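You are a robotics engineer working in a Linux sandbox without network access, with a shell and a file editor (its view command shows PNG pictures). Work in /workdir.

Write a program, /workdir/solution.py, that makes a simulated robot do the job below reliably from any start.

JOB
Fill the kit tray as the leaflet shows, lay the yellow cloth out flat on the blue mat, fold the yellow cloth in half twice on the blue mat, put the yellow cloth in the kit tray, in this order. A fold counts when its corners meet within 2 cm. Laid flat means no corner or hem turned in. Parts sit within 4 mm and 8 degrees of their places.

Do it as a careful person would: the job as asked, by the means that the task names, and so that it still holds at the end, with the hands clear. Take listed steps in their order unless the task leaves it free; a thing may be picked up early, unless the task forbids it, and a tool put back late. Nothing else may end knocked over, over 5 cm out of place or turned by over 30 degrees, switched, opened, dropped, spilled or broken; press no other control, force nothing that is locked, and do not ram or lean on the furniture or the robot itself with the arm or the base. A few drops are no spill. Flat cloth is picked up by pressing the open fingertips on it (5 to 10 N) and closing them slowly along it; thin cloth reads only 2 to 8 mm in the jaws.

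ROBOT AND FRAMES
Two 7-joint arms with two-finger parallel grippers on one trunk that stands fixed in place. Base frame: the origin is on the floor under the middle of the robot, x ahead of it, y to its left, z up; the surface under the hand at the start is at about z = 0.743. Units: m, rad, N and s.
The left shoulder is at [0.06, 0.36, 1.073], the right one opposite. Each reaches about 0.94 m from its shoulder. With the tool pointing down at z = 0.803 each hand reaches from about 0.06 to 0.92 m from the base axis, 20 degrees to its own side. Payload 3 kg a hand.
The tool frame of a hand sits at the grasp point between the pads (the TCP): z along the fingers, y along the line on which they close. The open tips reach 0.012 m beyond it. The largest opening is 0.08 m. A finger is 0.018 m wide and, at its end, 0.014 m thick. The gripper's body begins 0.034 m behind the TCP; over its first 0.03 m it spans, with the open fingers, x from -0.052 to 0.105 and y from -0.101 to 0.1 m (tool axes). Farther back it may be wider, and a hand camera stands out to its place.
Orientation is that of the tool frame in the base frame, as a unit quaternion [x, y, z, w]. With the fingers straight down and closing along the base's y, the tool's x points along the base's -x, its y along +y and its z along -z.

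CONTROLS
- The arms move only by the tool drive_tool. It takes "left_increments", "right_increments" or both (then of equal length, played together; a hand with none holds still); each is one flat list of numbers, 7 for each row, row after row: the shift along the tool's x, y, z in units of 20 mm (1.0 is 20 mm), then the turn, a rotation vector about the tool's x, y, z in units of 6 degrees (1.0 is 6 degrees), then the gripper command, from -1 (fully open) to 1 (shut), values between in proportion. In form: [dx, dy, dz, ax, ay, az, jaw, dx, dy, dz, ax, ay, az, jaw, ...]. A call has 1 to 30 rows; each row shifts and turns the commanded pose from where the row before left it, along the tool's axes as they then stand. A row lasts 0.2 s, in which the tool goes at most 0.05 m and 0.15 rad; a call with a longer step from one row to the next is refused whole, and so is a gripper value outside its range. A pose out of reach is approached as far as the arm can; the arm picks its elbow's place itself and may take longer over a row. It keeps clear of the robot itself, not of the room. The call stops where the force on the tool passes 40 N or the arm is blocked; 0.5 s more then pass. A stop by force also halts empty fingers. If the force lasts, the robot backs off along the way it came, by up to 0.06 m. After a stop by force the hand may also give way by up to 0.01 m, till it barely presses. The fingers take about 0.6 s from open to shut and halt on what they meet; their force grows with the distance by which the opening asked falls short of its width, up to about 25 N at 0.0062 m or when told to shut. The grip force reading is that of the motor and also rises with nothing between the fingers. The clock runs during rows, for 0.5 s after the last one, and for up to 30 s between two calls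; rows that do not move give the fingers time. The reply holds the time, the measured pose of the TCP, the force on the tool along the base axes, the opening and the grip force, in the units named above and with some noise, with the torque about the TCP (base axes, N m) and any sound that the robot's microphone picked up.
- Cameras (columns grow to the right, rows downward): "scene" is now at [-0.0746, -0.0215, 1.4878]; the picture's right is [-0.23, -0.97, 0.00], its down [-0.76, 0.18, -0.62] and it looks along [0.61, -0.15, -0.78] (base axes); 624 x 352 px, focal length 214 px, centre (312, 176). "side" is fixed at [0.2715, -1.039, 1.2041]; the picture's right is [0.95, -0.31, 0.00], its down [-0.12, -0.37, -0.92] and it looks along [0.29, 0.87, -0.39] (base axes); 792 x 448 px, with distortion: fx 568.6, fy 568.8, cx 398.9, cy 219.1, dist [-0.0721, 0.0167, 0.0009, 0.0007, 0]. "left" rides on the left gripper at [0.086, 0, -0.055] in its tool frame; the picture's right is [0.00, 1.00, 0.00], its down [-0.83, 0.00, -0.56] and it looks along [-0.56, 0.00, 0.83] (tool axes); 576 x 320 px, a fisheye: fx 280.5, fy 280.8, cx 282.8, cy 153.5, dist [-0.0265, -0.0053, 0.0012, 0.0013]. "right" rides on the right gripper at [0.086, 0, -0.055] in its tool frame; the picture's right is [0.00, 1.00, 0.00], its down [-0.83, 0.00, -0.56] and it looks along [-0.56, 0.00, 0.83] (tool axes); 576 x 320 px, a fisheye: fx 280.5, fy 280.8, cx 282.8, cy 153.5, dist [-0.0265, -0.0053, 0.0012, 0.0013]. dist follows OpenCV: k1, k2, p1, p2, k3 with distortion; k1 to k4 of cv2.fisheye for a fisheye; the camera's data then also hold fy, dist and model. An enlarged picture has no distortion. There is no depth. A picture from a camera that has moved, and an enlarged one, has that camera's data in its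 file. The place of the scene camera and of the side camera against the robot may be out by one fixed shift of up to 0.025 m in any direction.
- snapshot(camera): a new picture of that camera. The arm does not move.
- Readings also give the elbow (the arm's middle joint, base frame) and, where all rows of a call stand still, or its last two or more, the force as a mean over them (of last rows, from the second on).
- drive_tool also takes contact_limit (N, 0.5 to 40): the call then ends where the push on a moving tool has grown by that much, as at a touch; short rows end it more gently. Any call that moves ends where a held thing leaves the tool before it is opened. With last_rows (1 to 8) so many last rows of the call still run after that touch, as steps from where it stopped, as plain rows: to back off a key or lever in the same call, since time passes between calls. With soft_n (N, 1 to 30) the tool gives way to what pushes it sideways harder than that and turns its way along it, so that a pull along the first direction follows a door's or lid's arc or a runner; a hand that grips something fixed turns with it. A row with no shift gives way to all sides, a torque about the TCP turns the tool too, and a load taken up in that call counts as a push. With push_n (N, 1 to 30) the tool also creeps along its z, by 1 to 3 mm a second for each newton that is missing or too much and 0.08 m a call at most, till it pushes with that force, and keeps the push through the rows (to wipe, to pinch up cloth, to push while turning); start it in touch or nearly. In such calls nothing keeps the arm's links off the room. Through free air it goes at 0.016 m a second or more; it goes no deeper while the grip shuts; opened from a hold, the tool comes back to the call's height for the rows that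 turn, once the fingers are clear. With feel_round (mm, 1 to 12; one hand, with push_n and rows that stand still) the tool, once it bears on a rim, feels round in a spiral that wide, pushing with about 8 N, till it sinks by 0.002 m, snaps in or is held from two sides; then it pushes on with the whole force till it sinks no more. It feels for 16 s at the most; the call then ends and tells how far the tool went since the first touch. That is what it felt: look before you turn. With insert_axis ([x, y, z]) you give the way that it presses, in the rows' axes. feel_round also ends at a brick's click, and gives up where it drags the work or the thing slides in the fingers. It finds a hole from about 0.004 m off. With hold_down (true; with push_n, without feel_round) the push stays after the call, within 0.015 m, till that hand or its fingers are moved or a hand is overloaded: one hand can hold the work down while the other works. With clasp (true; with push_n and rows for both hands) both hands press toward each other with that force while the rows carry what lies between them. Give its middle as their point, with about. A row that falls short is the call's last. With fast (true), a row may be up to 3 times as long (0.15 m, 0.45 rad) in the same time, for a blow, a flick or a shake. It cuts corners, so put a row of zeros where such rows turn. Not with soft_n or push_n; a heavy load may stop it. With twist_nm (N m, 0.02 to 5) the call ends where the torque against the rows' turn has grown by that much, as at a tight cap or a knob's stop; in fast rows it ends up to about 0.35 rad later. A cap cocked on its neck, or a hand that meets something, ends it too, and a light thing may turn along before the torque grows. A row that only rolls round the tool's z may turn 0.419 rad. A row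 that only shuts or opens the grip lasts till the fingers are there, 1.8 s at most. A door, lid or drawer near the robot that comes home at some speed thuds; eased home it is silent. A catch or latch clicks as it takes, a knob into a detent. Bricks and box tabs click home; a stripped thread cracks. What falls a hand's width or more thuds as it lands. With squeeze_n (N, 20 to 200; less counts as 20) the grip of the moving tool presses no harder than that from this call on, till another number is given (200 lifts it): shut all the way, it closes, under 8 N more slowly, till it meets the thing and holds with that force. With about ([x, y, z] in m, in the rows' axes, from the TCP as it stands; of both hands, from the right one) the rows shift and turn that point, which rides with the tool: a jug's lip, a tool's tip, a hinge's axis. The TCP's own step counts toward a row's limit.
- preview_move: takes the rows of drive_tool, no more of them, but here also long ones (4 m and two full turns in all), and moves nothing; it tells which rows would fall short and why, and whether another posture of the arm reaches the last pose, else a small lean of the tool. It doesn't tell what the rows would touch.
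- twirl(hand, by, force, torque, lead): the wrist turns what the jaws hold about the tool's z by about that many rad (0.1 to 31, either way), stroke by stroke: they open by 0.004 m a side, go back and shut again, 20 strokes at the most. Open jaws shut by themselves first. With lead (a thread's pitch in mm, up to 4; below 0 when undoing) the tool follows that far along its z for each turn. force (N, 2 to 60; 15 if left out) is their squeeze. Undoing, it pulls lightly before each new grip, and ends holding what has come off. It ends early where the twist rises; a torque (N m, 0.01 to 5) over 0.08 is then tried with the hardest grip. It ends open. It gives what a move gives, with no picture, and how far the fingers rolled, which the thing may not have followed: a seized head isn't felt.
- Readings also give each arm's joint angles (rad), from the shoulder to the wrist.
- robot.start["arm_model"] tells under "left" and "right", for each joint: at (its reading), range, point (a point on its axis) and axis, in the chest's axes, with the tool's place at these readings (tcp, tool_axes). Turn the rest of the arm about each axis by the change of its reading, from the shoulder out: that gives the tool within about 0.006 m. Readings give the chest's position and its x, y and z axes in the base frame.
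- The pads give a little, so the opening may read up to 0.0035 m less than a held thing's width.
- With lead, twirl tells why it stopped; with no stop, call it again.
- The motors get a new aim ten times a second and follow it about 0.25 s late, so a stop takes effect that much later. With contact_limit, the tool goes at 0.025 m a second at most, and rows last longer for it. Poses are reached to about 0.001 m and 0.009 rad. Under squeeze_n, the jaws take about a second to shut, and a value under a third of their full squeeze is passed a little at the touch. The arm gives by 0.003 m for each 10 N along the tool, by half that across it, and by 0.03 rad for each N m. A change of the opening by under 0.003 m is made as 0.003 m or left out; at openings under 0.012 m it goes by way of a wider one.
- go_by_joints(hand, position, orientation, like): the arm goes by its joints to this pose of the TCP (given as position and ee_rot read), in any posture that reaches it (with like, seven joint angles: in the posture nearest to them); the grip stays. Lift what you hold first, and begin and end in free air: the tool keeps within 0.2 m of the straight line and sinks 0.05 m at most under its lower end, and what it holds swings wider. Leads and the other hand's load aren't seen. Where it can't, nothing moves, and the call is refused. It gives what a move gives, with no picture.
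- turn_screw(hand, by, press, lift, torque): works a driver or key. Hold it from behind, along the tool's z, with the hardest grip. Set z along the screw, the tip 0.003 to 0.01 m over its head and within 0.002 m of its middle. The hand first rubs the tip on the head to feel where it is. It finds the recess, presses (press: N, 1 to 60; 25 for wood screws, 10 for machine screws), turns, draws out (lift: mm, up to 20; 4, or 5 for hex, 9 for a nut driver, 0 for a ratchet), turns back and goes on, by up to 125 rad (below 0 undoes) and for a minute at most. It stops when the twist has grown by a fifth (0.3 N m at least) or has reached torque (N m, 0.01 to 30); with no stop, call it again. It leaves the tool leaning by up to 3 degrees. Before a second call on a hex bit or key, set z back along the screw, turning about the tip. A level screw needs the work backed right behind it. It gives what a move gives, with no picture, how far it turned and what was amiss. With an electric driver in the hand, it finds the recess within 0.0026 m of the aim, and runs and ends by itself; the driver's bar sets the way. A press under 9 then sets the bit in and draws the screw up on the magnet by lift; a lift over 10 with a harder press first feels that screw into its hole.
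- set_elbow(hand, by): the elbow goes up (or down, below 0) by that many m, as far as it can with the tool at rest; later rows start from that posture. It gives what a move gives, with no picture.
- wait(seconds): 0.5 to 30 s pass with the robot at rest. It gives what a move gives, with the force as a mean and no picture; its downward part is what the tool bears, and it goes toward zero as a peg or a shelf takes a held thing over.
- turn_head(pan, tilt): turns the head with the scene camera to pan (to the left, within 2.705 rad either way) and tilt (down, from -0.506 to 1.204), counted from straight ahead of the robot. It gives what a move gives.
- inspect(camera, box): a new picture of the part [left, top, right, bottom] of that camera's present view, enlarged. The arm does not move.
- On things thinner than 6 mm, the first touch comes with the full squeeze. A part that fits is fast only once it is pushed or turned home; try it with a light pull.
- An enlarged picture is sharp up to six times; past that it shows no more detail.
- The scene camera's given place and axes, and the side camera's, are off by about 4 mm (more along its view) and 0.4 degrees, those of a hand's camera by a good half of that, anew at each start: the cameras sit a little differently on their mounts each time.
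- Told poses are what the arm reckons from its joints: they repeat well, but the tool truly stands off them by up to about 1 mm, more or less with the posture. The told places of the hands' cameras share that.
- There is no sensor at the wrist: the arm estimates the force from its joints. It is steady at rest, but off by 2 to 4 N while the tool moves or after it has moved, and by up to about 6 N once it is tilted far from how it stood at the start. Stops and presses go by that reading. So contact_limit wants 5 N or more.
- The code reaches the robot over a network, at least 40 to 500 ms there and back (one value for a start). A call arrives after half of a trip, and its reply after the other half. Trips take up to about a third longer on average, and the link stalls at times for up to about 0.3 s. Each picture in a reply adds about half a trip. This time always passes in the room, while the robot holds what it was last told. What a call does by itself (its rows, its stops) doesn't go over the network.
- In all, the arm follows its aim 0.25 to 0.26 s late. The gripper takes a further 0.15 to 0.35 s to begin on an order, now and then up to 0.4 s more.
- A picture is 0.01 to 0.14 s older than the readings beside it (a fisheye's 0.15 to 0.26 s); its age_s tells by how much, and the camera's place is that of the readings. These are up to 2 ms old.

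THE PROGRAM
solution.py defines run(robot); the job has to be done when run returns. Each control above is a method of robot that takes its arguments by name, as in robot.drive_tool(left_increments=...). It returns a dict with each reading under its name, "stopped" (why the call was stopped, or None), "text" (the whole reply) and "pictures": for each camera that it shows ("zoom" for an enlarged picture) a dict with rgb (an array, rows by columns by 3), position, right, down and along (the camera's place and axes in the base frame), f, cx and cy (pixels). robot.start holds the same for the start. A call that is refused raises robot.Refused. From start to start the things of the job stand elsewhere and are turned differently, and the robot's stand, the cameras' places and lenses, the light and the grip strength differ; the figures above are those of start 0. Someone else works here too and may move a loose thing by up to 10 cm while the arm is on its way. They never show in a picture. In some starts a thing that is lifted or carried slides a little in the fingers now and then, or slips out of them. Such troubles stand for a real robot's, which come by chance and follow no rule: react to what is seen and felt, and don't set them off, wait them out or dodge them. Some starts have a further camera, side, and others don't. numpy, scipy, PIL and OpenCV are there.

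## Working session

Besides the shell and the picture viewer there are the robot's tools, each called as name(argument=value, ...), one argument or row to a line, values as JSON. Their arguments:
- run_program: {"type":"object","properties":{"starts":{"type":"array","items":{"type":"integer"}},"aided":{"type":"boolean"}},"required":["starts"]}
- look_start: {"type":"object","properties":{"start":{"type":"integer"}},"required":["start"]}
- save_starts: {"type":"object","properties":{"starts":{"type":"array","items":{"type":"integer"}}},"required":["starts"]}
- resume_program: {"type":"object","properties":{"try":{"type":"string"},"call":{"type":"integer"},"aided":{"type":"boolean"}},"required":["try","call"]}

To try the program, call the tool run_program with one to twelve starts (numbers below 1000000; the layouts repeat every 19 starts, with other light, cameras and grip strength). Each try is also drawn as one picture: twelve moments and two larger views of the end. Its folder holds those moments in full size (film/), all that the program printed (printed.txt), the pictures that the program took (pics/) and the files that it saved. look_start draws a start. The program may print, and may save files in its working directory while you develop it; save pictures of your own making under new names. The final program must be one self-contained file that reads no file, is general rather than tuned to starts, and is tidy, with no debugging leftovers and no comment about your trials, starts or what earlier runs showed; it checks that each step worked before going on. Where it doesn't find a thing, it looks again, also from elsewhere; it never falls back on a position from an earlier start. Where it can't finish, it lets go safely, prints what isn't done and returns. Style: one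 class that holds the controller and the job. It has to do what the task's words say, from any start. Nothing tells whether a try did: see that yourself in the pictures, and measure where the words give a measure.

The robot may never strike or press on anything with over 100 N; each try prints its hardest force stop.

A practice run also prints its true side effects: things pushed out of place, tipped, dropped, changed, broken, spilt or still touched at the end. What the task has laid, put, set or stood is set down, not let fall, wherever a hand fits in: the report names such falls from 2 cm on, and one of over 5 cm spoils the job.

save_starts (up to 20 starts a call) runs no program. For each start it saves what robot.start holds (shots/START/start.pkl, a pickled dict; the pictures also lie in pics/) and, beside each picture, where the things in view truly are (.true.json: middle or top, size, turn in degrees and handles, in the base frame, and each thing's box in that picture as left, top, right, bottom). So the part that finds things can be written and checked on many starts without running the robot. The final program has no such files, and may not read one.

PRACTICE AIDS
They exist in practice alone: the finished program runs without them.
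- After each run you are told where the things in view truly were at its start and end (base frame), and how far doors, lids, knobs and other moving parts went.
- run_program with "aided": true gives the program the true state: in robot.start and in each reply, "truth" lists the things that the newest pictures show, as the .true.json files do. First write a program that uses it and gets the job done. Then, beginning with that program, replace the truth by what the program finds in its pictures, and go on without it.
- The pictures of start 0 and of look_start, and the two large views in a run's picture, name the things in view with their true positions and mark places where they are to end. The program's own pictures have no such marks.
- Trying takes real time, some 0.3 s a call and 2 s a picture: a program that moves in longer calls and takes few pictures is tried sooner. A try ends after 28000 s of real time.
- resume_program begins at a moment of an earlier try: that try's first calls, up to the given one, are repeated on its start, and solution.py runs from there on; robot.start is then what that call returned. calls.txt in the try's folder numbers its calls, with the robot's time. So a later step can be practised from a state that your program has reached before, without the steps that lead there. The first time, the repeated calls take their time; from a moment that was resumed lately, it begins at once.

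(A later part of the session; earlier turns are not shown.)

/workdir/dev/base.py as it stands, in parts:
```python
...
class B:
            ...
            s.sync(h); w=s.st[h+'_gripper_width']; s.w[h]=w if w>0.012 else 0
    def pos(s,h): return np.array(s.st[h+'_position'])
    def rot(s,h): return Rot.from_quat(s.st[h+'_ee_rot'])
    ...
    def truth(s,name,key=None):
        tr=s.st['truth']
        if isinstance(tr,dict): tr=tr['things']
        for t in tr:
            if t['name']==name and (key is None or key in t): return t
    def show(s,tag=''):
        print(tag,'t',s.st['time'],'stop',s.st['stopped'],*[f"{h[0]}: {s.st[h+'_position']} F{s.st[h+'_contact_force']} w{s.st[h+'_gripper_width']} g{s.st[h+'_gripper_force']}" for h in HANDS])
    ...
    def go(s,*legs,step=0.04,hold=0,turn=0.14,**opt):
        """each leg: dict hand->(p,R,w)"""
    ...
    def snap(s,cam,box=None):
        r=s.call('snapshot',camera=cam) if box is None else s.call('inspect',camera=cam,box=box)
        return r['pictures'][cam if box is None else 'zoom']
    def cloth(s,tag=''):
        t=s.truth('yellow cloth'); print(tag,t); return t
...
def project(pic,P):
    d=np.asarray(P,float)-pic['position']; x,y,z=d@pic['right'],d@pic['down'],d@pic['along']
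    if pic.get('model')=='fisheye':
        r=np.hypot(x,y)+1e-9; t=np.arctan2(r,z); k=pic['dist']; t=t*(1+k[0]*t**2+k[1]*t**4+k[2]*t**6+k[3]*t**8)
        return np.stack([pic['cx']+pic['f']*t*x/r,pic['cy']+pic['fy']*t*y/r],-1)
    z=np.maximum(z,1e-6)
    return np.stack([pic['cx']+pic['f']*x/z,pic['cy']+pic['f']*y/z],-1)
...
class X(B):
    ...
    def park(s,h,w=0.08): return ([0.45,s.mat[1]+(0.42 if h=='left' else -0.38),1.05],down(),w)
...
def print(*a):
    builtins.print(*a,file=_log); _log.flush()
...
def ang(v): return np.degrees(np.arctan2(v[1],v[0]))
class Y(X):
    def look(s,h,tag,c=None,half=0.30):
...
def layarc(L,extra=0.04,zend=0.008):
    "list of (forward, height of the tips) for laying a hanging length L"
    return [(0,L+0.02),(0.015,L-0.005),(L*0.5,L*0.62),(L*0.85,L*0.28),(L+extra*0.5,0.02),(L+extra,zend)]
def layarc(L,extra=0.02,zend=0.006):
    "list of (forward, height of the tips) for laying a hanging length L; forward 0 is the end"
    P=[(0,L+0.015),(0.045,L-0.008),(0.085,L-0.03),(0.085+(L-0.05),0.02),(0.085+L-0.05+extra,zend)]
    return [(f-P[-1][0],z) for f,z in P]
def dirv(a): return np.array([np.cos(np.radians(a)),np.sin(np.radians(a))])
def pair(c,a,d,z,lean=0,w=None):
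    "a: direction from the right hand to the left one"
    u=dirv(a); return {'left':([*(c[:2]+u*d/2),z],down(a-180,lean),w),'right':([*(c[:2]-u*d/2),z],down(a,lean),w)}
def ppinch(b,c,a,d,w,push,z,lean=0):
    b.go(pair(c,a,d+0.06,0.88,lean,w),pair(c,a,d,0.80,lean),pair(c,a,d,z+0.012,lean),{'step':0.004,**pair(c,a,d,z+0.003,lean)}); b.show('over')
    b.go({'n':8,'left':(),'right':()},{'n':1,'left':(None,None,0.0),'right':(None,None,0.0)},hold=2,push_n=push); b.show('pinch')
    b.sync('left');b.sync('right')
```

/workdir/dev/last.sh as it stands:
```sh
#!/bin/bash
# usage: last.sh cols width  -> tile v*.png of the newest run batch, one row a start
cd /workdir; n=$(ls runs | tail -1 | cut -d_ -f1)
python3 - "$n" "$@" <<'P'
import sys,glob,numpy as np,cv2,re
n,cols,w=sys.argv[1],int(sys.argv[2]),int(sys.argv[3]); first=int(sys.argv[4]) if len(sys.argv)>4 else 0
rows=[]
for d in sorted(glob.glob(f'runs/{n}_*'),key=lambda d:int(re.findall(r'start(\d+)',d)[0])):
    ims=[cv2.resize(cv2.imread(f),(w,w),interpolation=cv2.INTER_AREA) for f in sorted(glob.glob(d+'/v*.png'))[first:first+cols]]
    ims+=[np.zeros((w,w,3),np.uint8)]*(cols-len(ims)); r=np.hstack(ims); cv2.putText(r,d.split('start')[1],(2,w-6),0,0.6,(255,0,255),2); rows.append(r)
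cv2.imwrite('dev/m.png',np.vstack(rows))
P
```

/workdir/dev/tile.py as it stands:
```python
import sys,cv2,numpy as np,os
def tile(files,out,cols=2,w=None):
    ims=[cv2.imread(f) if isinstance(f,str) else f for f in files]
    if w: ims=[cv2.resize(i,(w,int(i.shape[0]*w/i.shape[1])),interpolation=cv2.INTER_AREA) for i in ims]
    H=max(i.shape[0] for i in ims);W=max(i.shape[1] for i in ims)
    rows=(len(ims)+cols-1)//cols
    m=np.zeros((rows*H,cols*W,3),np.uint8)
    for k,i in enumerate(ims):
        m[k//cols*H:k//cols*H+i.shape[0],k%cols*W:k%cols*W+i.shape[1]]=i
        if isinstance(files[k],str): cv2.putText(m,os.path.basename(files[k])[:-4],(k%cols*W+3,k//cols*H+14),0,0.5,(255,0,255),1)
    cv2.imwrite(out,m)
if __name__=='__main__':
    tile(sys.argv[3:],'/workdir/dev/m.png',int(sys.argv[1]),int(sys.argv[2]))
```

resume_program(
  try="010_start9",
  call=88,
  aided=true,
)

```text
start 9: the program ran to its end; ended at 292 s after 13 calls; force stops 0; side effects: none; picture: runs/013_start9/film.png
truly, at the start (base frame, m): green service fuse middle [0.479, 0.261, 0.765], turned -166.0 degrees; red service fuse middle [0.541, 0.485, 0.765], turned -65.0 degrees; blue service fuse middle [0.476, 0.374, 0.765], turned -56.0 degrees; yellow service fuse middle [0.426, 0.331, 0.765], turned 90.0 degrees; purple tape roll middle [0.379, 0.45, 0.749], turned 112.0 degrees; yellow cloth middle [0.679, 0.313, 0.76], its own corners [[0.693, 0.427, 0.741], [0.664, 0.343, 0.741], [0.627, 0.194, 0.744], [0.613, 0.242, 0.741]], 22% lying open; blue mat top [0.56, 0.03, 0.743], turned -90.0 degrees; kit tray top [0.49, -0.315, 0.744], turned -90.0 degrees; kit tray middle [0.53, -0.315, 0.76], turned -90.0 degrees
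truly, at the end (base frame, m): green service fuse middle [0.479, 0.261, 0.765], turned -166.0 degrees; red service fuse middle [0.541, 0.485, 0.765], turned -65.0 degrees; blue service fuse middle [0.476, 0.374, 0.765], turned -56.0 degrees; yellow service fuse middle [0.426, 0.331, 0.765], turned 90.0 degrees; purple tape roll middle [0.379, 0.45, 0.749], turned 112.0 degrees; yellow cloth middle [0.591, -0.003, 0.748], its own corners [[0.589, 0.106, 0.745], [0.616, 0.085, 0.755], [0.587, 0.092, 0.752], [0.589, 0.086, 0.748]], 27% lying open; blue mat top [0.56, 0.03, 0.743], turned -90.0 degrees; kit tray top [0.49, -0.315, 0.744], turned -90.0 degrees
```

```bash
cd /workdir; cat runs/013_start9/log.txt; dev/last.sh 3 540
```

```text
fold1 249.6 [[0.704, -0.016, 0.752], [0.703, -0.009, 0.746], [0.498, 0.2, 0.747], [0.505, 0.189, 0.744]] 0.5 0.759
146.28359985351562 297.4237976074219 44.28132629394531
over t 257.8 stop None l: [0.5907, 0.0835, 0.7623] F[-0.2, 0.0, 1.6] w0.06 g0.0 r: [0.513, 0.0096, 0.7618] F[-0.4, -0.4, 0.6] w0.06 g0.0
pinch t 265.8 stop None l: [0.5904, 0.0818, 0.7586] F[-0.1, 0.1, 10.0] w0.004 g3.1 r: [0.5149, 0.0129, 0.7584] F[-1.1, 1.2, 10.8] w0.0025 g25.7
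hang 270.6 [[0.53, 0.167, 0.769], [0.535, 0.159, 0.786], [0.513, 0.172, 0.785], [0.511, 0.166, 0.786]]
hang t 270.6 stop None l: [0.5118, 0.1529, 0.9147] F[-1.5, -2.4, -0.9] w0.0027 g26.3 r: [0.4385, 0.0768, 0.915] F[3.9, 2.2, -0.4] w0.0025 g26.1
laid t 276.1 stop None l: [0.6454, 0.0187, 0.7599] F[-2.6, 0.2, 6.5] w0.003 g25.5 r: [0.571, -0.0562, 0.7624] F[0.5, 2.2, 7.0] w0.0027 g25.9
 {'name': 'yellow cloth', 'centre': [0.572, 0.018, 0.748], 'corners': [[0.473, 0.006, 0.757], [0.553, -0.073, 0.753], [0.656, 0.029, 0.745], [0.571, 0.125, 0.744]], 'top_z': 0.773, 'own_corners': [[0.571, 0.125, 0.744], [0.599, 0.107, 0.752], [0.571, 0.112, 0.752], [0.572, 0.106, 0.749]], 'lies_open': 0.24}
[33, 6, 28, 19, 13, 27]
fold2 290.9 [[0.589, 0.106, 0.745], [0.616, 0.085, 0.755], [0.587, 0.092, 0.752], [0.589, 0.086, 0.748]] 0.27 0.772
[34, 6, 30, 20, 14, 27]
real 140.52326345443726
```

View /workdir/dev/m.png

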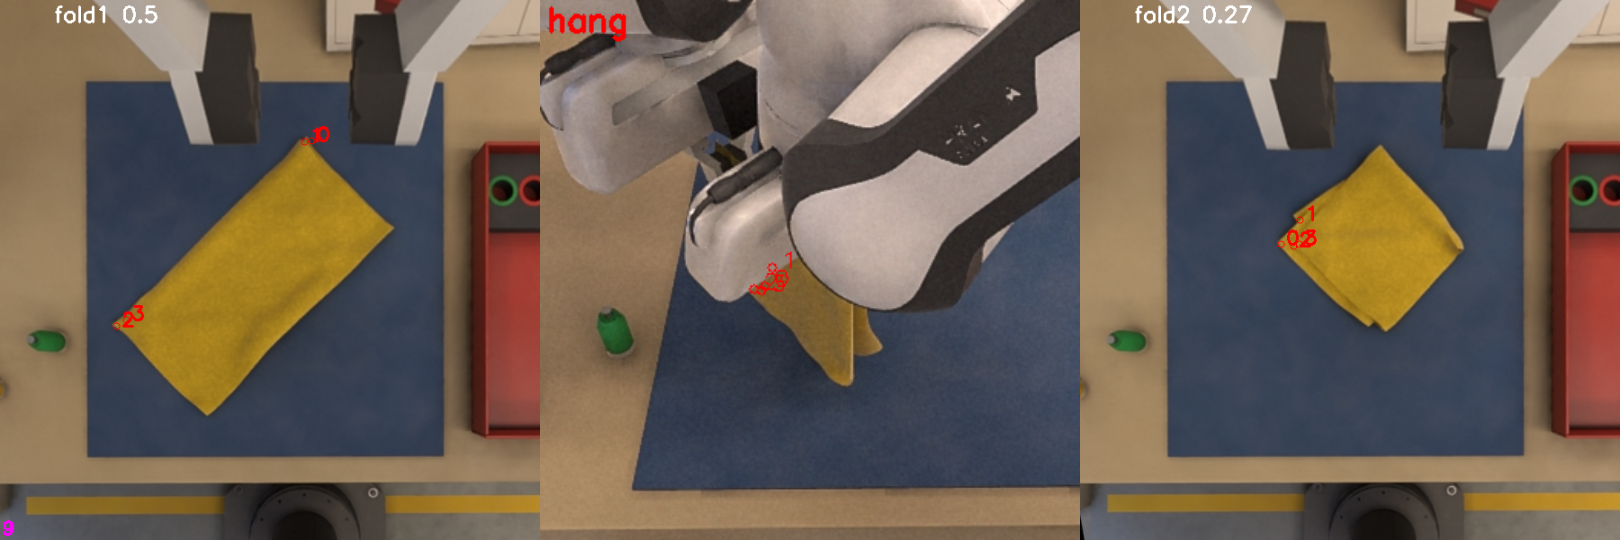

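View /workdir/runs/013_start9/film.png

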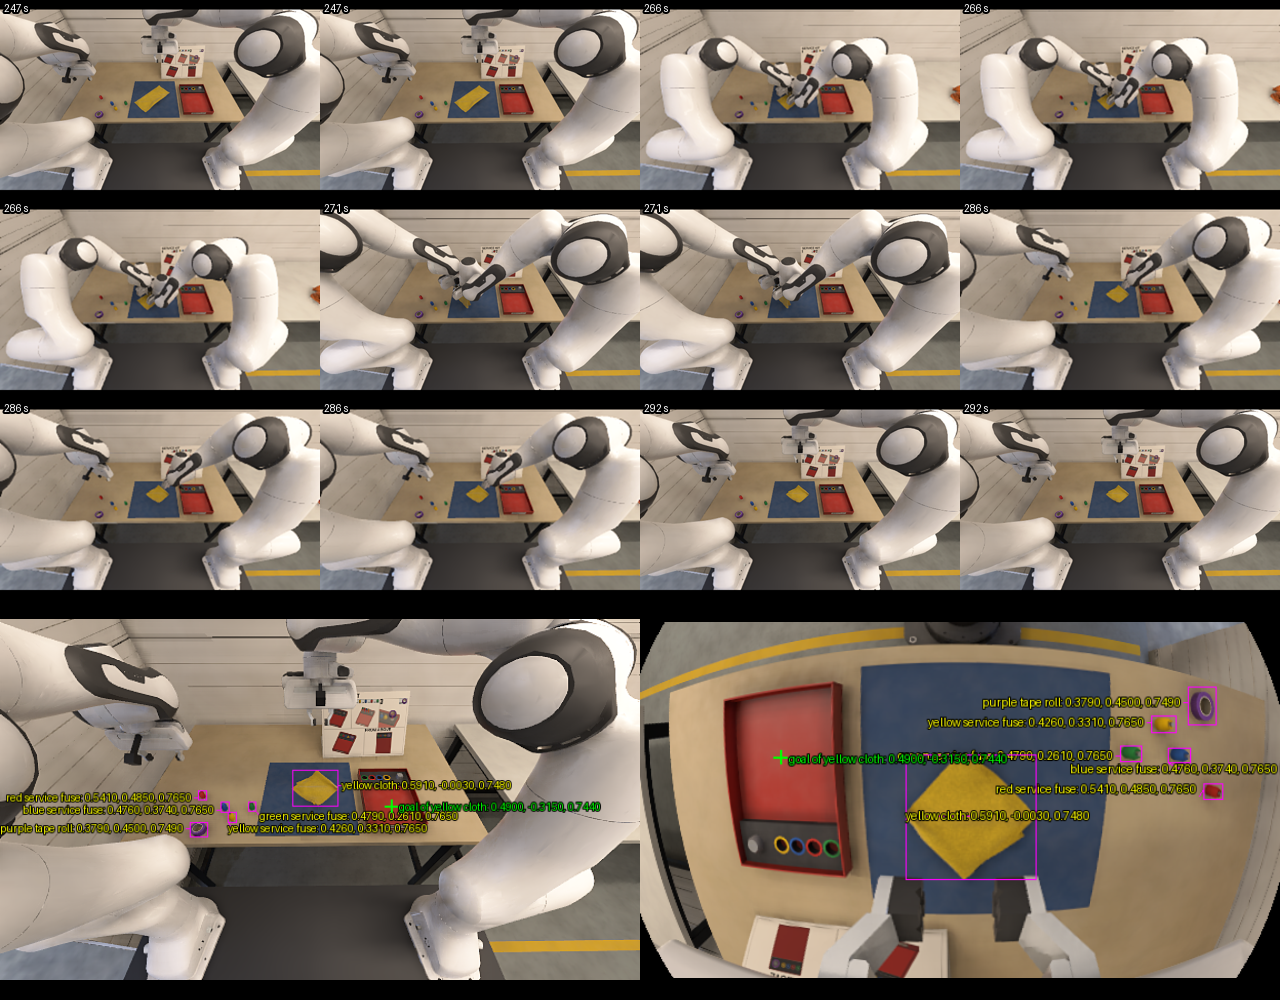

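```bash
cd /workdir; ls runs/013_start9/film runs/013_start9/pics | head -60; cat runs/010_start9/log.txt; cat runs/006_start9/log.txt | tail -30
```

```text
runs/013_start9/film:
00_247s.png
01_247s.png
02_266s.png
03_266s.png
04_266s.png
05_271s.png
06_271s.png
07_286s.png
08_286s.png
09_286s.png
10_292s.png
11_292s.png

runs/013_start9/pics:
122_zoom.json
122_zoom.png
124_zoom.json
124_zoom.png
130_scene.json
130_scene.png
131_zoom.json
131_zoom.png
137_zoom.json
137_zoom.png
over t 213.2 stop None l: [0.5481, 0.1887, 0.7589] F[0.8, 1.1, 0.4] w0.04 g0.1 r: [0.5475, -0.0557, 0.7588] F[1.0, -1.5, -0.1] w0.0382 g0.1
pinch t 221.2 stop None l: [0.5484, 0.1885, 0.7566] F[1.0, 0.8, 7.9] w0.0022 g2.6 r: [0.5481, -0.0549, 0.7567] F[-0.5, -0.1, 7.3] w0.0022 g7.4
hang 227.2 [[0.746, 0.053, 0.769], [0.746, 0.057, 0.774], [0.525, 0.246, 0.773], [0.531, 0.232, 0.771]]
laid t 233.5 stop None l: [0.4275, 0.0841, 0.7587] F[-0.2, 2.3, -0.1] w0.002 g26.2 r: [0.6153, -0.0748, 0.7573] F[-0.8, -1.7, 0.9] w0.0022 g7.4
fold1 247.4 [[0.704, -0.016, 0.752], [0.703, -0.009, 0.746], [0.498, 0.2, 0.747], [0.505, 0.189, 0.744]] 0.5 0.759
0.007071067811865476 0.013038404810405309
146.22357177734375 297.01544189453125 44.39617919921875
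over t 252.3 stop None l: [0.5763, 0.179, 0.9122] F[0.3, 1.3, 1.8] w0.047 g0.0 r: [0.496, -0.0126, 0.927] F[1.3, -1.2, -0.5] w0.0362 g0.0
pinch t 256.2 stop None l: [0.5805, 0.1852, 0.8877] F[-0.1, 1.0, 1.0] w0.0 g20.5 r: [0.4838, -0.0216, 0.8877] F[2.0, -1.8, -0.6] w0.0 g19.0
STOP stopped in row 2 (left hand): the arm was blocked (arm near the other arm); the commanded pose is now the measured one
hang 257.4 [[0.704, -0.016, 0.752], [0.703, -0.009, 0.746], [0.498, 0.2, 0.747], [0.505, 0.189, 0.744]]
hang t 257.4 stop None l: [0.5804, 0.1835, 0.8887] F[0.0, -0.2, 0.4] w0.0 g20.1 r: [0.4844, -0.0212, 0.8888] F[1.3, -1.5, -0.4] w0.0 g18.8
STOP stopped in row 2 (left hand): the arm was blocked (arm near the other arm); the commanded pose is now the measured one
laid t 260.0 stop stopped in row 2 (left hand): the arm was blocked (arm near the other arm); the commanded pose is now the measured one l: [0.5807, 0.1839, 0.8883] F[-0.1, 2.3, -0.4] w0.0 g20.8 r: [0.4856, -0.0213, 0.8887] F[1.3, -1.3, -0.7] w0.0 g18.9
fold2 267.7 [[0.704, -0.016, 0.752], [0.703, -0.009, 0.746], [0.498, 0.2, 0.747], [0.505, 0.189, 0.744]] 0.5 0.759
[[0.    0.007 0.298 0.286]
 [0.007 0.    0.293 0.28 ]
 [0.298 0.293 0.    0.013]
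 [0.286 0.28  0.013 0.   ]]
real 81.8720338344574
pinch t 136.6 stop None l: [0.4605, 0.2267, 0.7677] F[-0.1, 1.9, 1.3] w0.0022 g25.8 r: [0.6308, 0.1107, 0.7564] F[-0.1, -1.8, 7.5] w0.0022 g5.0
stretch 0.2112 1.0 0.0022 0.0022
stretch 0.2215 1.5 0.0022 0.0022
stretch 0.2314 1.8 0.0022 0.0022
stretch 0.2392 3.0 0.0022 0.0022
stretch 0.2463 7.3 0.0022 0.0022
taut 151.2 [[0.613, -0.068, 0.813], [0.61, -0.075, 1.082], [0.61, 0.155, 1.109], [0.634, 0.205, 0.84]]
lay4 166.5 [[0.696, -0.071, 0.747], [0.421, -0.073, 0.758], [0.409, 0.184, 0.783], [0.675, 0.215, 0.748]] 0.9 0.783
pinch t 180.1 stop None l: [0.6645, 0.1977, 0.7612] F[0.4, 0.6, 7.0] w0.0018 g26.1 r: [0.6818, -0.0577, 0.7564] F[0.7, -0.4, 8.7] w0.0025 g4.7
stretch 0.2579 -0.1 0.0018 0.0022
stretch 0.2659 3.2 0.0018 0.0022
stretch 0.2729 5.0 0.0018 0.0022
taut 191.6 [[0.609, -0.081, 1.094], [0.591, -0.07, 0.826], [0.58, 0.204, 0.818], [0.611, 0.203, 1.104]]
lay5 207.7 [[0.409, -0.078, 0.754], [0.687, -0.073, 0.744], [0.693, 0.218, 0.746], [0.403, 0.202, 0.744]] 0.91 0.758
real 130.5216407775879
```

```bash
cd /workdir; cat >> dev/base.py <<'E'
def spread(t):
    k=np.array(t['own_corners'])[:,:2]; D=np.linalg.norm(k[:,None]-k[None],axis=2)
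    return [round(D[i,j]*1000) for i,j in((0,1),(2,3),(1,2),(0,3),(0,2),(1,3))]
def sidecam(b,tag,p,half=0.2,cam='side'):
    sc=b.robot.start['pictures'].get(cam) if hasattr(b,'_sc') is False else None
    if not hasattr(b,'_sc'): b._sc=b.snap(cam)
    sc=dict(b._sc); sc.pop('model',None); H,W=sc['rgb'].shape[:2]
    p=np.array(p,float); u=project(sc,p); r=half/np.linalg.norm(p-sc['position'])*sc['f']
    box=[int(np.clip(v,0,m)) for v,m in zip([u[0]-r,u[1]-r*0.565,u[0]+r,u[1]+r*0.565],[W,H,W,H])]
    pic=b.snap(cam,box); t=b.truth('yellow cloth'); im=np.ascontiguousarray(pic['rgb'])
    cv2.putText(im,tag,(10,24),0,0.8,(255,0,0),2)
    b.k+=1; cv2.imwrite(f's{b.k:02d}.png',im[...,::-1]); print(tag,b.st['time'],t and t['own_corners'],t and spread(t)); return t
E
cat > dev/e12.py <<'E'
def run(robot):
    b=Y(robot); t0=time.time(); m=b.mat
    t,P=b.look('right','flat',c=m); print(spread(t)); k=np.array(t['own_corners'])[:,:2]
    sidecam(b,'flat',t['centre'],0.25)
    for i,j in((2,0),(3,1)):
        c=(k[i]+k[j])/2; a=ang(k[i]-k[j]); D=np.linalg.norm(k[i]-k[j]); z=0.7565
        b.go(pair(c,a,0.35,0.95,0,0.0),pair(c,a,0.16,0.80),pair(c,a,0.16,z+0.01),{'step':0.004,**pair(c,a,0.16,z+0.002)},{'step':0.001,**pair(c,a,0.16,z-0.001)},hold=3); b.show('press')
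        b.go(pair(c,a,0.28,z-0.001),step=0.008); b.show('mid'); sidecam(b,'mid',t['centre'],0.25)
        b.go(pair(c,a,D+0.03,z-0.001),step=0.008); b.show('end')
        b.go(pair(c,a,D+0.03,0.88),{'left':b.park('left')}); sidecam(b,'wiped',t['centre'],0.25)
        b.go({'right':(None,None,0.08)})
        t,P=b.look('right','wiped',c=m); print(spread(t)); k=np.array(t['own_corners'])[:,:2]
    print('real',time.time()-t0)
E
cat dev/base.py dev/e12.py > solution.py
```

```text
(no output)
```

resume_program(
  try="006_start9",
  call=78,
  aided=true,
)

```text
start 9: the program ran to its end; ended at 266 s after 24 calls; force stops 0; side effects: none; picture: runs/014_start9/film.png
truly, at the start (base frame, m): green service fuse middle [0.479, 0.261, 0.765], turned -166.0 degrees; red service fuse middle [0.541, 0.485, 0.765], turned -65.0 degrees; blue service fuse middle [0.476, 0.374, 0.765], turned -56.0 degrees; yellow service fuse middle [0.426, 0.331, 0.765], turned 90.0 degrees; purple tape roll middle [0.379, 0.45, 0.749], turned 112.0 degrees; yellow cloth middle [0.679, 0.313, 0.76], its own corners [[0.693, 0.427, 0.741], [0.664, 0.343, 0.741], [0.627, 0.194, 0.744], [0.613, 0.242, 0.741]], 22% lying open; blue mat top [0.56, 0.03, 0.743], turned -90.0 degrees; kit tray top [0.49, -0.315, 0.744], turned -90.0 degrees; kit tray middle [0.53, -0.315, 0.76], turned -90.0 degrees
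truly, at the end (base frame, m): green service fuse middle [0.479, 0.261, 0.765], turned -166.0 degrees; red service fuse middle [0.541, 0.485, 0.765], turned -65.0 degrees; blue service fuse middle [0.476, 0.374, 0.765], turned -56.0 degrees; yellow service fuse middle [0.426, 0.331, 0.765], turned 90.0 degrees; purple tape roll middle [0.379, 0.45, 0.749], turned 112.0 degrees; yellow cloth middle [0.554, 0.103, 0.744], its own corners [[0.428, -0.03, 0.744], [0.703, -0.042, 0.745], [0.681, 0.236, 0.747], [0.399, 0.246, 0.741]], 84% lying open; blue mat top [0.56, 0.03, 0.743], turned -90.0 degrees; kit tray top [0.49, -0.315, 0.744], turned -90.0 degrees
```

```bash
cd /workdir; cat runs/014_start9/log.txt; python3 dev/tile.py 3 600 runs/014_start9/v*.png runs/014_start9/s0*.png
```

```text
flat 210.0 [[0.409, -0.078, 0.754], [0.687, -0.073, 0.744], [0.693, 0.218, 0.746], [0.403, 0.202, 0.744]] 0.91 0.758
[278, 290, 291, 280, 410, 395]
flat 210.0 [[0.409, -0.078, 0.754], [0.687, -0.073, 0.744], [0.693, 0.218, 0.746], [0.403, 0.202, 0.744]] [278, 290, 291, 280, 410, 395]
press t 220.8 stop None l: [0.6065, 0.1261, 0.7566] F[0.2, 0.4, 2.3] w0.0 g20.7 r: [0.4949, 0.0123, 0.7562] F[0.6, -0.3, 1.9] w0.0 g20.2
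mid t 223.4 stop None l: [0.648, 0.1695, 0.7565] F[-2.1, -1.4, 4.9] w0.0 g20.8 r: [0.4534, -0.0306, 0.7565] F[3.4, 0.9, 2.6] w0.0 g21.1
mid 223.4 [[0.4, -0.074, 0.755], [0.679, -0.058, 0.744], [0.702, 0.225, 0.744], [0.413, 0.199, 0.744]] [279, 290, 284, 273, 425, 370]
end t 227.3 stop None l: [0.7031, 0.2275, 0.7567] F[-1.8, -0.6, 3.9] w0.0 g20.2 r: [0.3973, -0.0886, 0.7564] F[1.9, 0.6, 3.0] w0.0 g19.5
wiped 232.4 [[0.42, -0.057, 0.744], [0.697, -0.039, 0.744], [0.715, 0.244, 0.745], [0.427, 0.214, 0.744]] [278, 290, 284, 271, 421, 370]
wiped 237.8 [[0.42, -0.057, 0.744], [0.697, -0.039, 0.744], [0.715, 0.244, 0.745], [0.427, 0.214, 0.744]] 0.86 0.755
[278, 290, 284, 271, 421, 370]
press t 247.5 stop None l: [0.5037, 0.1409, 0.7565] F[-0.6, 0.2, 6.5] w0.0 g20.8 r: [0.6197, 0.0332, 0.7563] F[-1.2, -1.1, 4.9] w0.0 g19.7
mid t 250.0 stop None l: [0.4606, 0.18, 0.7565] F[1.9, -1.3, 4.6] w0.0 g21.1 r: [0.6622, -0.006, 0.7567] F[-2.0, 0.3, 3.7] w0.0 g19.9
mid 250.0 [[0.436, -0.045, 0.744], [0.713, -0.048, 0.744], [0.697, 0.228, 0.748], [0.41, 0.234, 0.744]] [277, 287, 276, 280, 378, 414]
end t 253.3 stop None l: [0.4163, 0.2218, 0.7566] F[2.7, -2.2, 7.1] w0.0 g20.6 r: [0.7073, -0.0481, 0.7564] F[-2.3, 0.6, 3.2] w0.0 g20.0
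wiped 257.3 [[0.428, -0.03, 0.744], [0.703, -0.042, 0.745], [0.681, 0.236, 0.747], [0.399, 0.246, 0.741]] [275, 282, 279, 278, 367, 419]
wiped 264.7 [[0.428, -0.03, 0.744], [0.703, -0.042, 0.745], [0.681, 0.236, 0.747], [0.399, 0.246, 0.741]] 0.84 0.751
[275, 282, 279, 278, 367, 419]
real 64.4680016040802
```

View /workdir/dev/m.png

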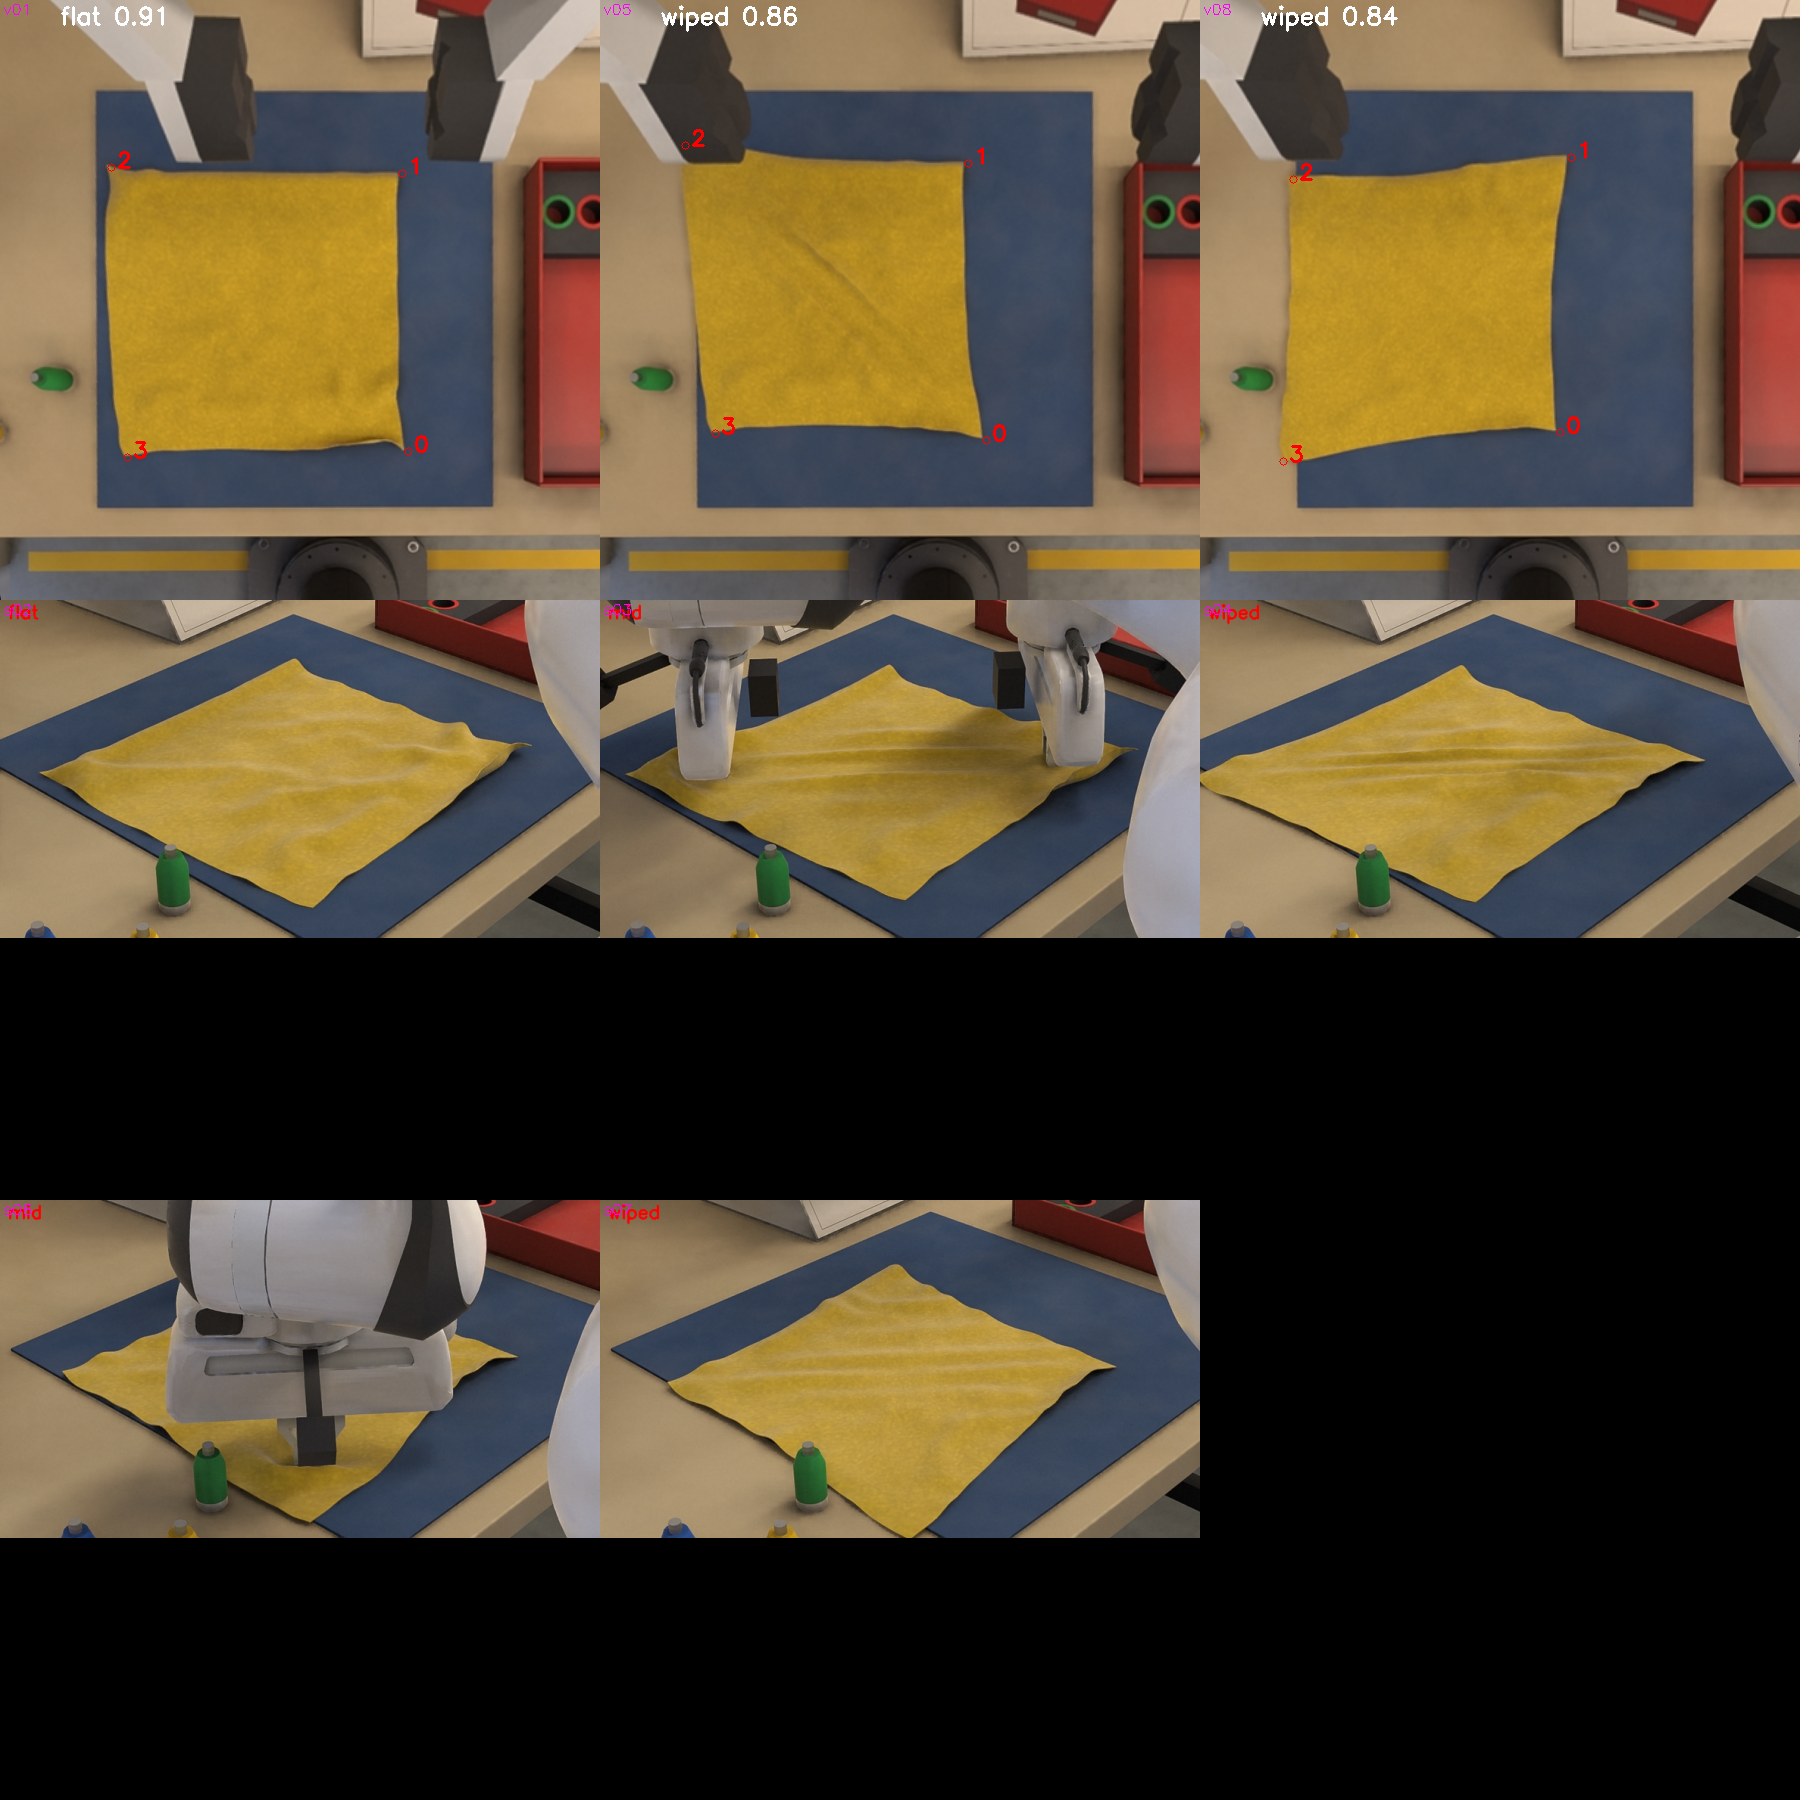

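```bash
cd /workdir; cat >> dev/base.py <<'E'
def smooth(b,kl,kr,out,drag=0.03,apart=0.012,z=0.7565,inset=0.018):
    "kl, kr: corners; out: +1 drags to +x"
    a=ang(kl-kr); f=dirv(a-90)*out; c=(kl+kr)/2-f*inset; d=np.linalg.norm(kl-kr)-2*inset
    b.go(pair(c,a,d,0.82,0,0.0),pair(c,a,d,z+0.01),{'step':0.004,**pair(c,a,d,z+0.002)},{'step':0.001,**pair(c,a,d,z-0.001)},hold=2); b.show('press')
    b.go(pair(c,a,d+2*apart,z-0.001),pair(c+f*drag,a,d+2*apart,z-0.001),step=0.006); b.show('end')
    b.go(pair(c+f*drag,a,d+2*apart,0.83))
def track(b,tag,e,f):
    k=np.array(b.truth('yellow cloth')['own_corners']); n=np.array([-f[1],f[0]])
    print(tag,'hand %4d %4d |'%(((b.pos('right')+b.pos('left'))[:2]/2-e)@f*1000,(b.pos('right')[2]-0.755)*1000),*['%4d %4d %3d |'%((p[:2]-e)@f*1000,(p[:2]-e)@n*1000,(p[2]-0.743)*1000) for p in k])
def dense(arc,ds=0.025):
    out=[arc[0]]
    for p,q in zip(arc,arc[1:]):
        p,q=np.array(p),np.array(q); n=max(1,int(np.ceil(np.linalg.norm(q-p)/ds))); out+=[tuple(p+(q-p)*i/n) for i in range(1,n+1)]
    return out
E
cat > dev/e13.py <<'E'
def run(robot):
    b=Y(robot); t0=time.time(); m=b.mat
    K=lambda:np.array(b.truth('yellow cloth')['own_corners'])[:,:2]
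    k=K(); smooth(b,k[3],k[0],-1); sidecam(b,'near',[*k.mean(0),0.745],0.25); print(b.cloth())
    k=K(); smooth(b,k[2],k[1],1); sidecam(b,'far',[*k.mean(0),0.745],0.25); print(b.cloth())
    b.go({'left':b.park('left',0.06),'right':(None,None,0.06)})
    t,P=b.look('right','smooth',c=m); print(spread(t))
    k=K(); w=0.04
    ml,mr=(k[2]+k[3])/2,(k[0]+k[1])/2; a=ang(ml-mr); d=np.linalg.norm(ml-mr)-0.036; c=(ml+mr)/2
    ppinch(b,c,a,d,w,8,0.7555); L=0.14
    a1=135; f=dirv(a1+90); e=m[:2]+[0,0.02]+f*0.06; arc=layarc(L)
    b.go(pair(c,a,d,0.92),pair(e+f*arc[0][0],a1,d,0.92),hold=3,step=0.02); sidecam(b,'hang',[*(e+f*arc[0][0]),0.85],0.25); b.show('hang')
    for i,(s,z) in enumerate(dense(arc)):
        b.go(pair(e+f*s,a1,d,0.7555+z),step=0.02); track(b,'lay',e,f)
        if i in(3,6): sidecam(b,'lay',[*(e+f*-0.1),0.8],0.25)
    b.show('laid'); sidecam(b,'laid',[*(e+f*-0.1),0.8],0.25)
    b.go(pair(e,a1,d,0.7615,w=0.02),pair(e+f*0.035,a1,d,0.7615),pair(e+f*0.035,a1,d,0.88),{'left':b.park('left')},step=0.02); track(b,'end',e,f)
    t,P=b.look('right','fold1',c=m); print(spread(t)); sidecam(b,'fold1',[*(e+f*-0.07),0.75],0.25)
    print('real',time.time()-t0)
E
cat dev/base.py dev/e13.py > solution.py
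```

```text
(no output)
```

resume_program(
  try="006_start9",
  call=78,
  aided=true,
)

```text
start 9: the program ran to its end; ended at 290 s after 36 calls; force stops 0; side effects: none; picture: runs/015_start9/film.png
truly, at the start (base frame, m): green service fuse middle [0.479, 0.261, 0.765], turned -166.0 degrees; red service fuse middle [0.541, 0.485, 0.765], turned -65.0 degrees; blue service fuse middle [0.476, 0.374, 0.765], turned -56.0 degrees; yellow service fuse middle [0.426, 0.331, 0.765], turned 90.0 degrees; purple tape roll middle [0.379, 0.45, 0.749], turned 112.0 degrees; yellow cloth middle [0.679, 0.313, 0.76], its own corners [[0.693, 0.427, 0.741], [0.664, 0.343, 0.741], [0.627, 0.194, 0.744], [0.613, 0.242, 0.741]], 22% lying open; blue mat top [0.56, 0.03, 0.743], turned -90.0 degrees; kit tray top [0.49, -0.315, 0.744], turned -90.0 degrees; kit tray middle [0.53, -0.315, 0.76], turned -90.0 degrees
truly, at the end (base frame, m): green service fuse middle [0.479, 0.261, 0.765], turned -166.0 degrees; red service fuse middle [0.541, 0.485, 0.765], turned -65.0 degrees; blue service fuse middle [0.476, 0.374, 0.765], turned -56.0 degrees; yellow service fuse middle [0.426, 0.331, 0.765], turned 90.0 degrees; purple tape roll middle [0.379, 0.45, 0.749], turned 112.0 degrees; yellow cloth middle [0.561, 0.052, 0.745], its own corners [[0.71, -0.01, 0.754], [0.712, -0.002, 0.749], [0.505, 0.21, 0.748], [0.515, 0.197, 0.744]], 51% lying open; blue mat top [0.56, 0.03, 0.743], turned -90.0 degrees; kit tray top [0.49, -0.315, 0.744], turned -90.0 degrees
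```

```bash
cd /workdir; d=runs/$(ls runs|tail -1); cat $d/log.txt; python3 dev/tile.py 3 560 $d/s[0-9]*.png; cp dev/m.png dev/m2.png;  python3 dev/tile.py 3 500 $d/v*.png
```

```text
press t 214.1 stop None l: [0.4215, 0.1827, 0.7569] F[-0.8, 0.9, 1.3] w0.0 g20.7 r: [0.426, -0.0591, 0.7568] F[0.3, -1.6, 4.9] w0.0 g20.7
end t 216.8 stop None l: [0.3913, 0.1949, 0.7569] F[0.2, 0.9, 1.8] w0.0 g20.1 r: [0.3964, -0.0719, 0.7571] F[1.0, 0.2, 2.2] w0.0 g20.6
near 218.3 [[0.369, -0.079, 0.747], [0.661, -0.084, 0.744], [0.67, 0.204, 0.746], [0.376, 0.194, 0.744]] [292, 294, 288, 273, 413, 398]
 {'name': 'yellow cloth', 'centre': [0.521, 0.06, 0.745], 'corners': [[0.376, 0.194, 0.744], [0.369, -0.079, 0.747], [0.661, -0.084, 0.744], [0.67, 0.204, 0.746]], 'top_z': 0.757, 'own_corners': [[0.369, -0.079, 0.747], [0.661, -0.084, 0.744], [0.67, 0.204, 0.746], [0.376, 0.194, 0.744]], 'lies_open': 0.94}
{'name': 'yellow cloth', 'centre': [0.521, 0.06, 0.745], 'corners': [[0.376, 0.194, 0.744], [0.369, -0.079, 0.747], [0.661, -0.084, 0.744], [0.67, 0.204, 0.746]], 'top_z': 0.757, 'own_corners': [[0.369, -0.079, 0.747], [0.661, -0.084, 0.744], [0.67, 0.204, 0.746], [0.376, 0.194, 0.744]], 'lies_open': 0.94}
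press t 224.4 stop None l: [0.6516, 0.1859, 0.7567] F[0.1, 1.0, 3.2] w0.0 g20.3 r: [0.6433, -0.0651, 0.7567] F[0.6, -2.9, 3.4] w0.0 g20.4
end t 227.1 stop None l: [0.6819, 0.1965, 0.7565] F[-1.0, -0.6, 4.2] w0.0 g20.3 r: [0.6718, -0.0768, 0.7566] F[-2.0, 0.3, 2.9] w0.0 g20.0
far 228.7 [[0.397, -0.083, 0.747], [0.691, -0.093, 0.744], [0.7, 0.205, 0.746], [0.403, 0.19, 0.744]] [294, 297, 298, 273, 418, 404]
 {'name': 'yellow cloth', 'centre': [0.549, 0.056, 0.744], 'corners': [[0.403, 0.19, 0.744], [0.397, -0.083, 0.747], [0.691, -0.093, 0.744], [0.7, 0.205, 0.746]], 'top_z': 0.756, 'own_corners': [[0.397, -0.083, 0.747], [0.691, -0.093, 0.744], [0.7, 0.205, 0.746], [0.403, 0.19, 0.744]], 'lies_open': 0.96}
{'name': 'yellow cloth', 'centre': [0.549, 0.056, 0.744], 'corners': [[0.403, 0.19, 0.744], [0.397, -0.083, 0.747], [0.691, -0.093, 0.744], [0.7, 0.205, 0.746]], 'top_z': 0.756, 'own_corners': [[0.397, -0.083, 0.747], [0.691, -0.093, 0.744], [0.7, 0.205, 0.746], [0.403, 0.19, 0.744]], 'lies_open': 0.96}
smooth 236.6 [[0.397, -0.083, 0.747], [0.691, -0.093, 0.744], [0.7, 0.205, 0.746], [0.403, 0.19, 0.744]] 0.96 0.756
[294, 297, 298, 273, 418, 404]
over t 242.2 stop None l: [0.5512, 0.1786, 0.7583] F[-1.2, 0.8, 2.0] w0.039 g0.0 r: [0.5441, -0.0691, 0.7579] F[0.9, -1.1, 0.5] w0.039 g0.0
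pinch t 250.2 stop None l: [0.5514, 0.1785, 0.7567] F[-0.3, -1.8, 8.6] w0.0022 g9.2 r: [0.5443, -0.069, 0.7566] F[0.6, -1.4, 6.4] w0.0022 g8.9
hang 256.0 [[0.751, 0.037, 0.771], [0.753, 0.038, 0.774], [0.542, 0.247, 0.771], [0.553, 0.234, 0.771]] [2, 17, 297, 279, 296, 280]
hang t 256.0 stop None l: [0.5677, 0.2352, 0.917] F[0.7, 0.2, 0.2] w0.0022 g8.8 r: [0.7433, 0.0564, 0.9171] F[0.3, -1.6, -0.9] w0.0022 g9.1
lay hand -194  152 | -187  143  19 | -190  144  21 | -190 -152  19 | -187 -135  19 |
lay hand -180  144 | -178  144  11 | -179  144  13 | -182 -152  11 | -175 -135  11 |
lay hand -165  137 | -146  144   5 | -146  144   7 | -148 -152   5 | -147 -135   5 |
lay hand -150  129 | -151  144   1 | -154  144   1 | -155 -152   1 | -154 -135   0 |
lay 261.4 [[0.727, 0.012, 0.744], [0.729, 0.015, 0.744], [0.52, 0.225, 0.744], [0.531, 0.212, 0.743]] [4, 17, 296, 280, 297, 279]
lay hand -129  118 | -154  142   1 | -155  144   1 | -156 -152   1 | -154 -135   1 |
lay hand -109  107 | -155  142   3 | -155  144   1 | -162 -153   0 | -156 -131   1 |
lay hand  -94   92 | -142  145  12 | -151  144   1 | -161 -150   4 | -154 -131   1 |
lay 266.5 [[0.721, 0.005, 0.755], [0.727, 0.013, 0.744], [0.525, 0.228, 0.747], [0.534, 0.21, 0.744]] [10, 20, 295, 277, 297, 276]
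lay hand  -79   77 | -142  145  12 | -151  144   1 | -160 -151   5 | -154 -132   1 |
lay hand  -64   62 | -142  145  11 | -151  144   1 | -159 -150   5 | -153 -132   1 |
lay hand  -49   46 | -141  146  11 | -151  144   1 | -158 -150   5 | -151 -132   1 |
lay hand  -34   32 | -141  146  10 | -151  144   1 | -157 -151   5 | -151 -132   1 |
lay hand  -19   17 | -137  146  11 | -146  144   2 | -149 -153   5 | -144 -135   1 |
lay hand    0    3 | -124  147  11 | -132  144   6 | -133 -152   5 | -132 -135   1 |
laid t 275.7 stop None l: [0.4299, 0.0958, 0.7595] F[0.7, 2.7, 1.4] w0.0022 g8.7 r: [0.6049, -0.0807, 0.7587] F[0.6, -1.2, -0.2] w0.0022 g8.3
laid 275.7 [[0.71, -0.009, 0.754], [0.713, -0.001, 0.749], [0.504, 0.21, 0.748], [0.515, 0.197, 0.744]] [9, 17, 297, 284, 301, 280]
end hand -114  121 | -123  148  11 | -130  144   6 | -134 -152   5 | -132 -135   1 |
fold1 288.4 [[0.71, -0.01, 0.754], [0.712, -0.002, 0.749], [0.505, 0.21, 0.748], [0.515, 0.197, 0.744]] 0.51 0.758
[8, 16, 296, 284, 301, 280]
fold1 288.4 [[0.71, -0.01, 0.754], [0.712, -0.002, 0.749], [0.505, 0.21, 0.748], [0.515, 0.197, 0.744]] [8, 16, 296, 284, 301, 280]
real 115.76817607879639
```

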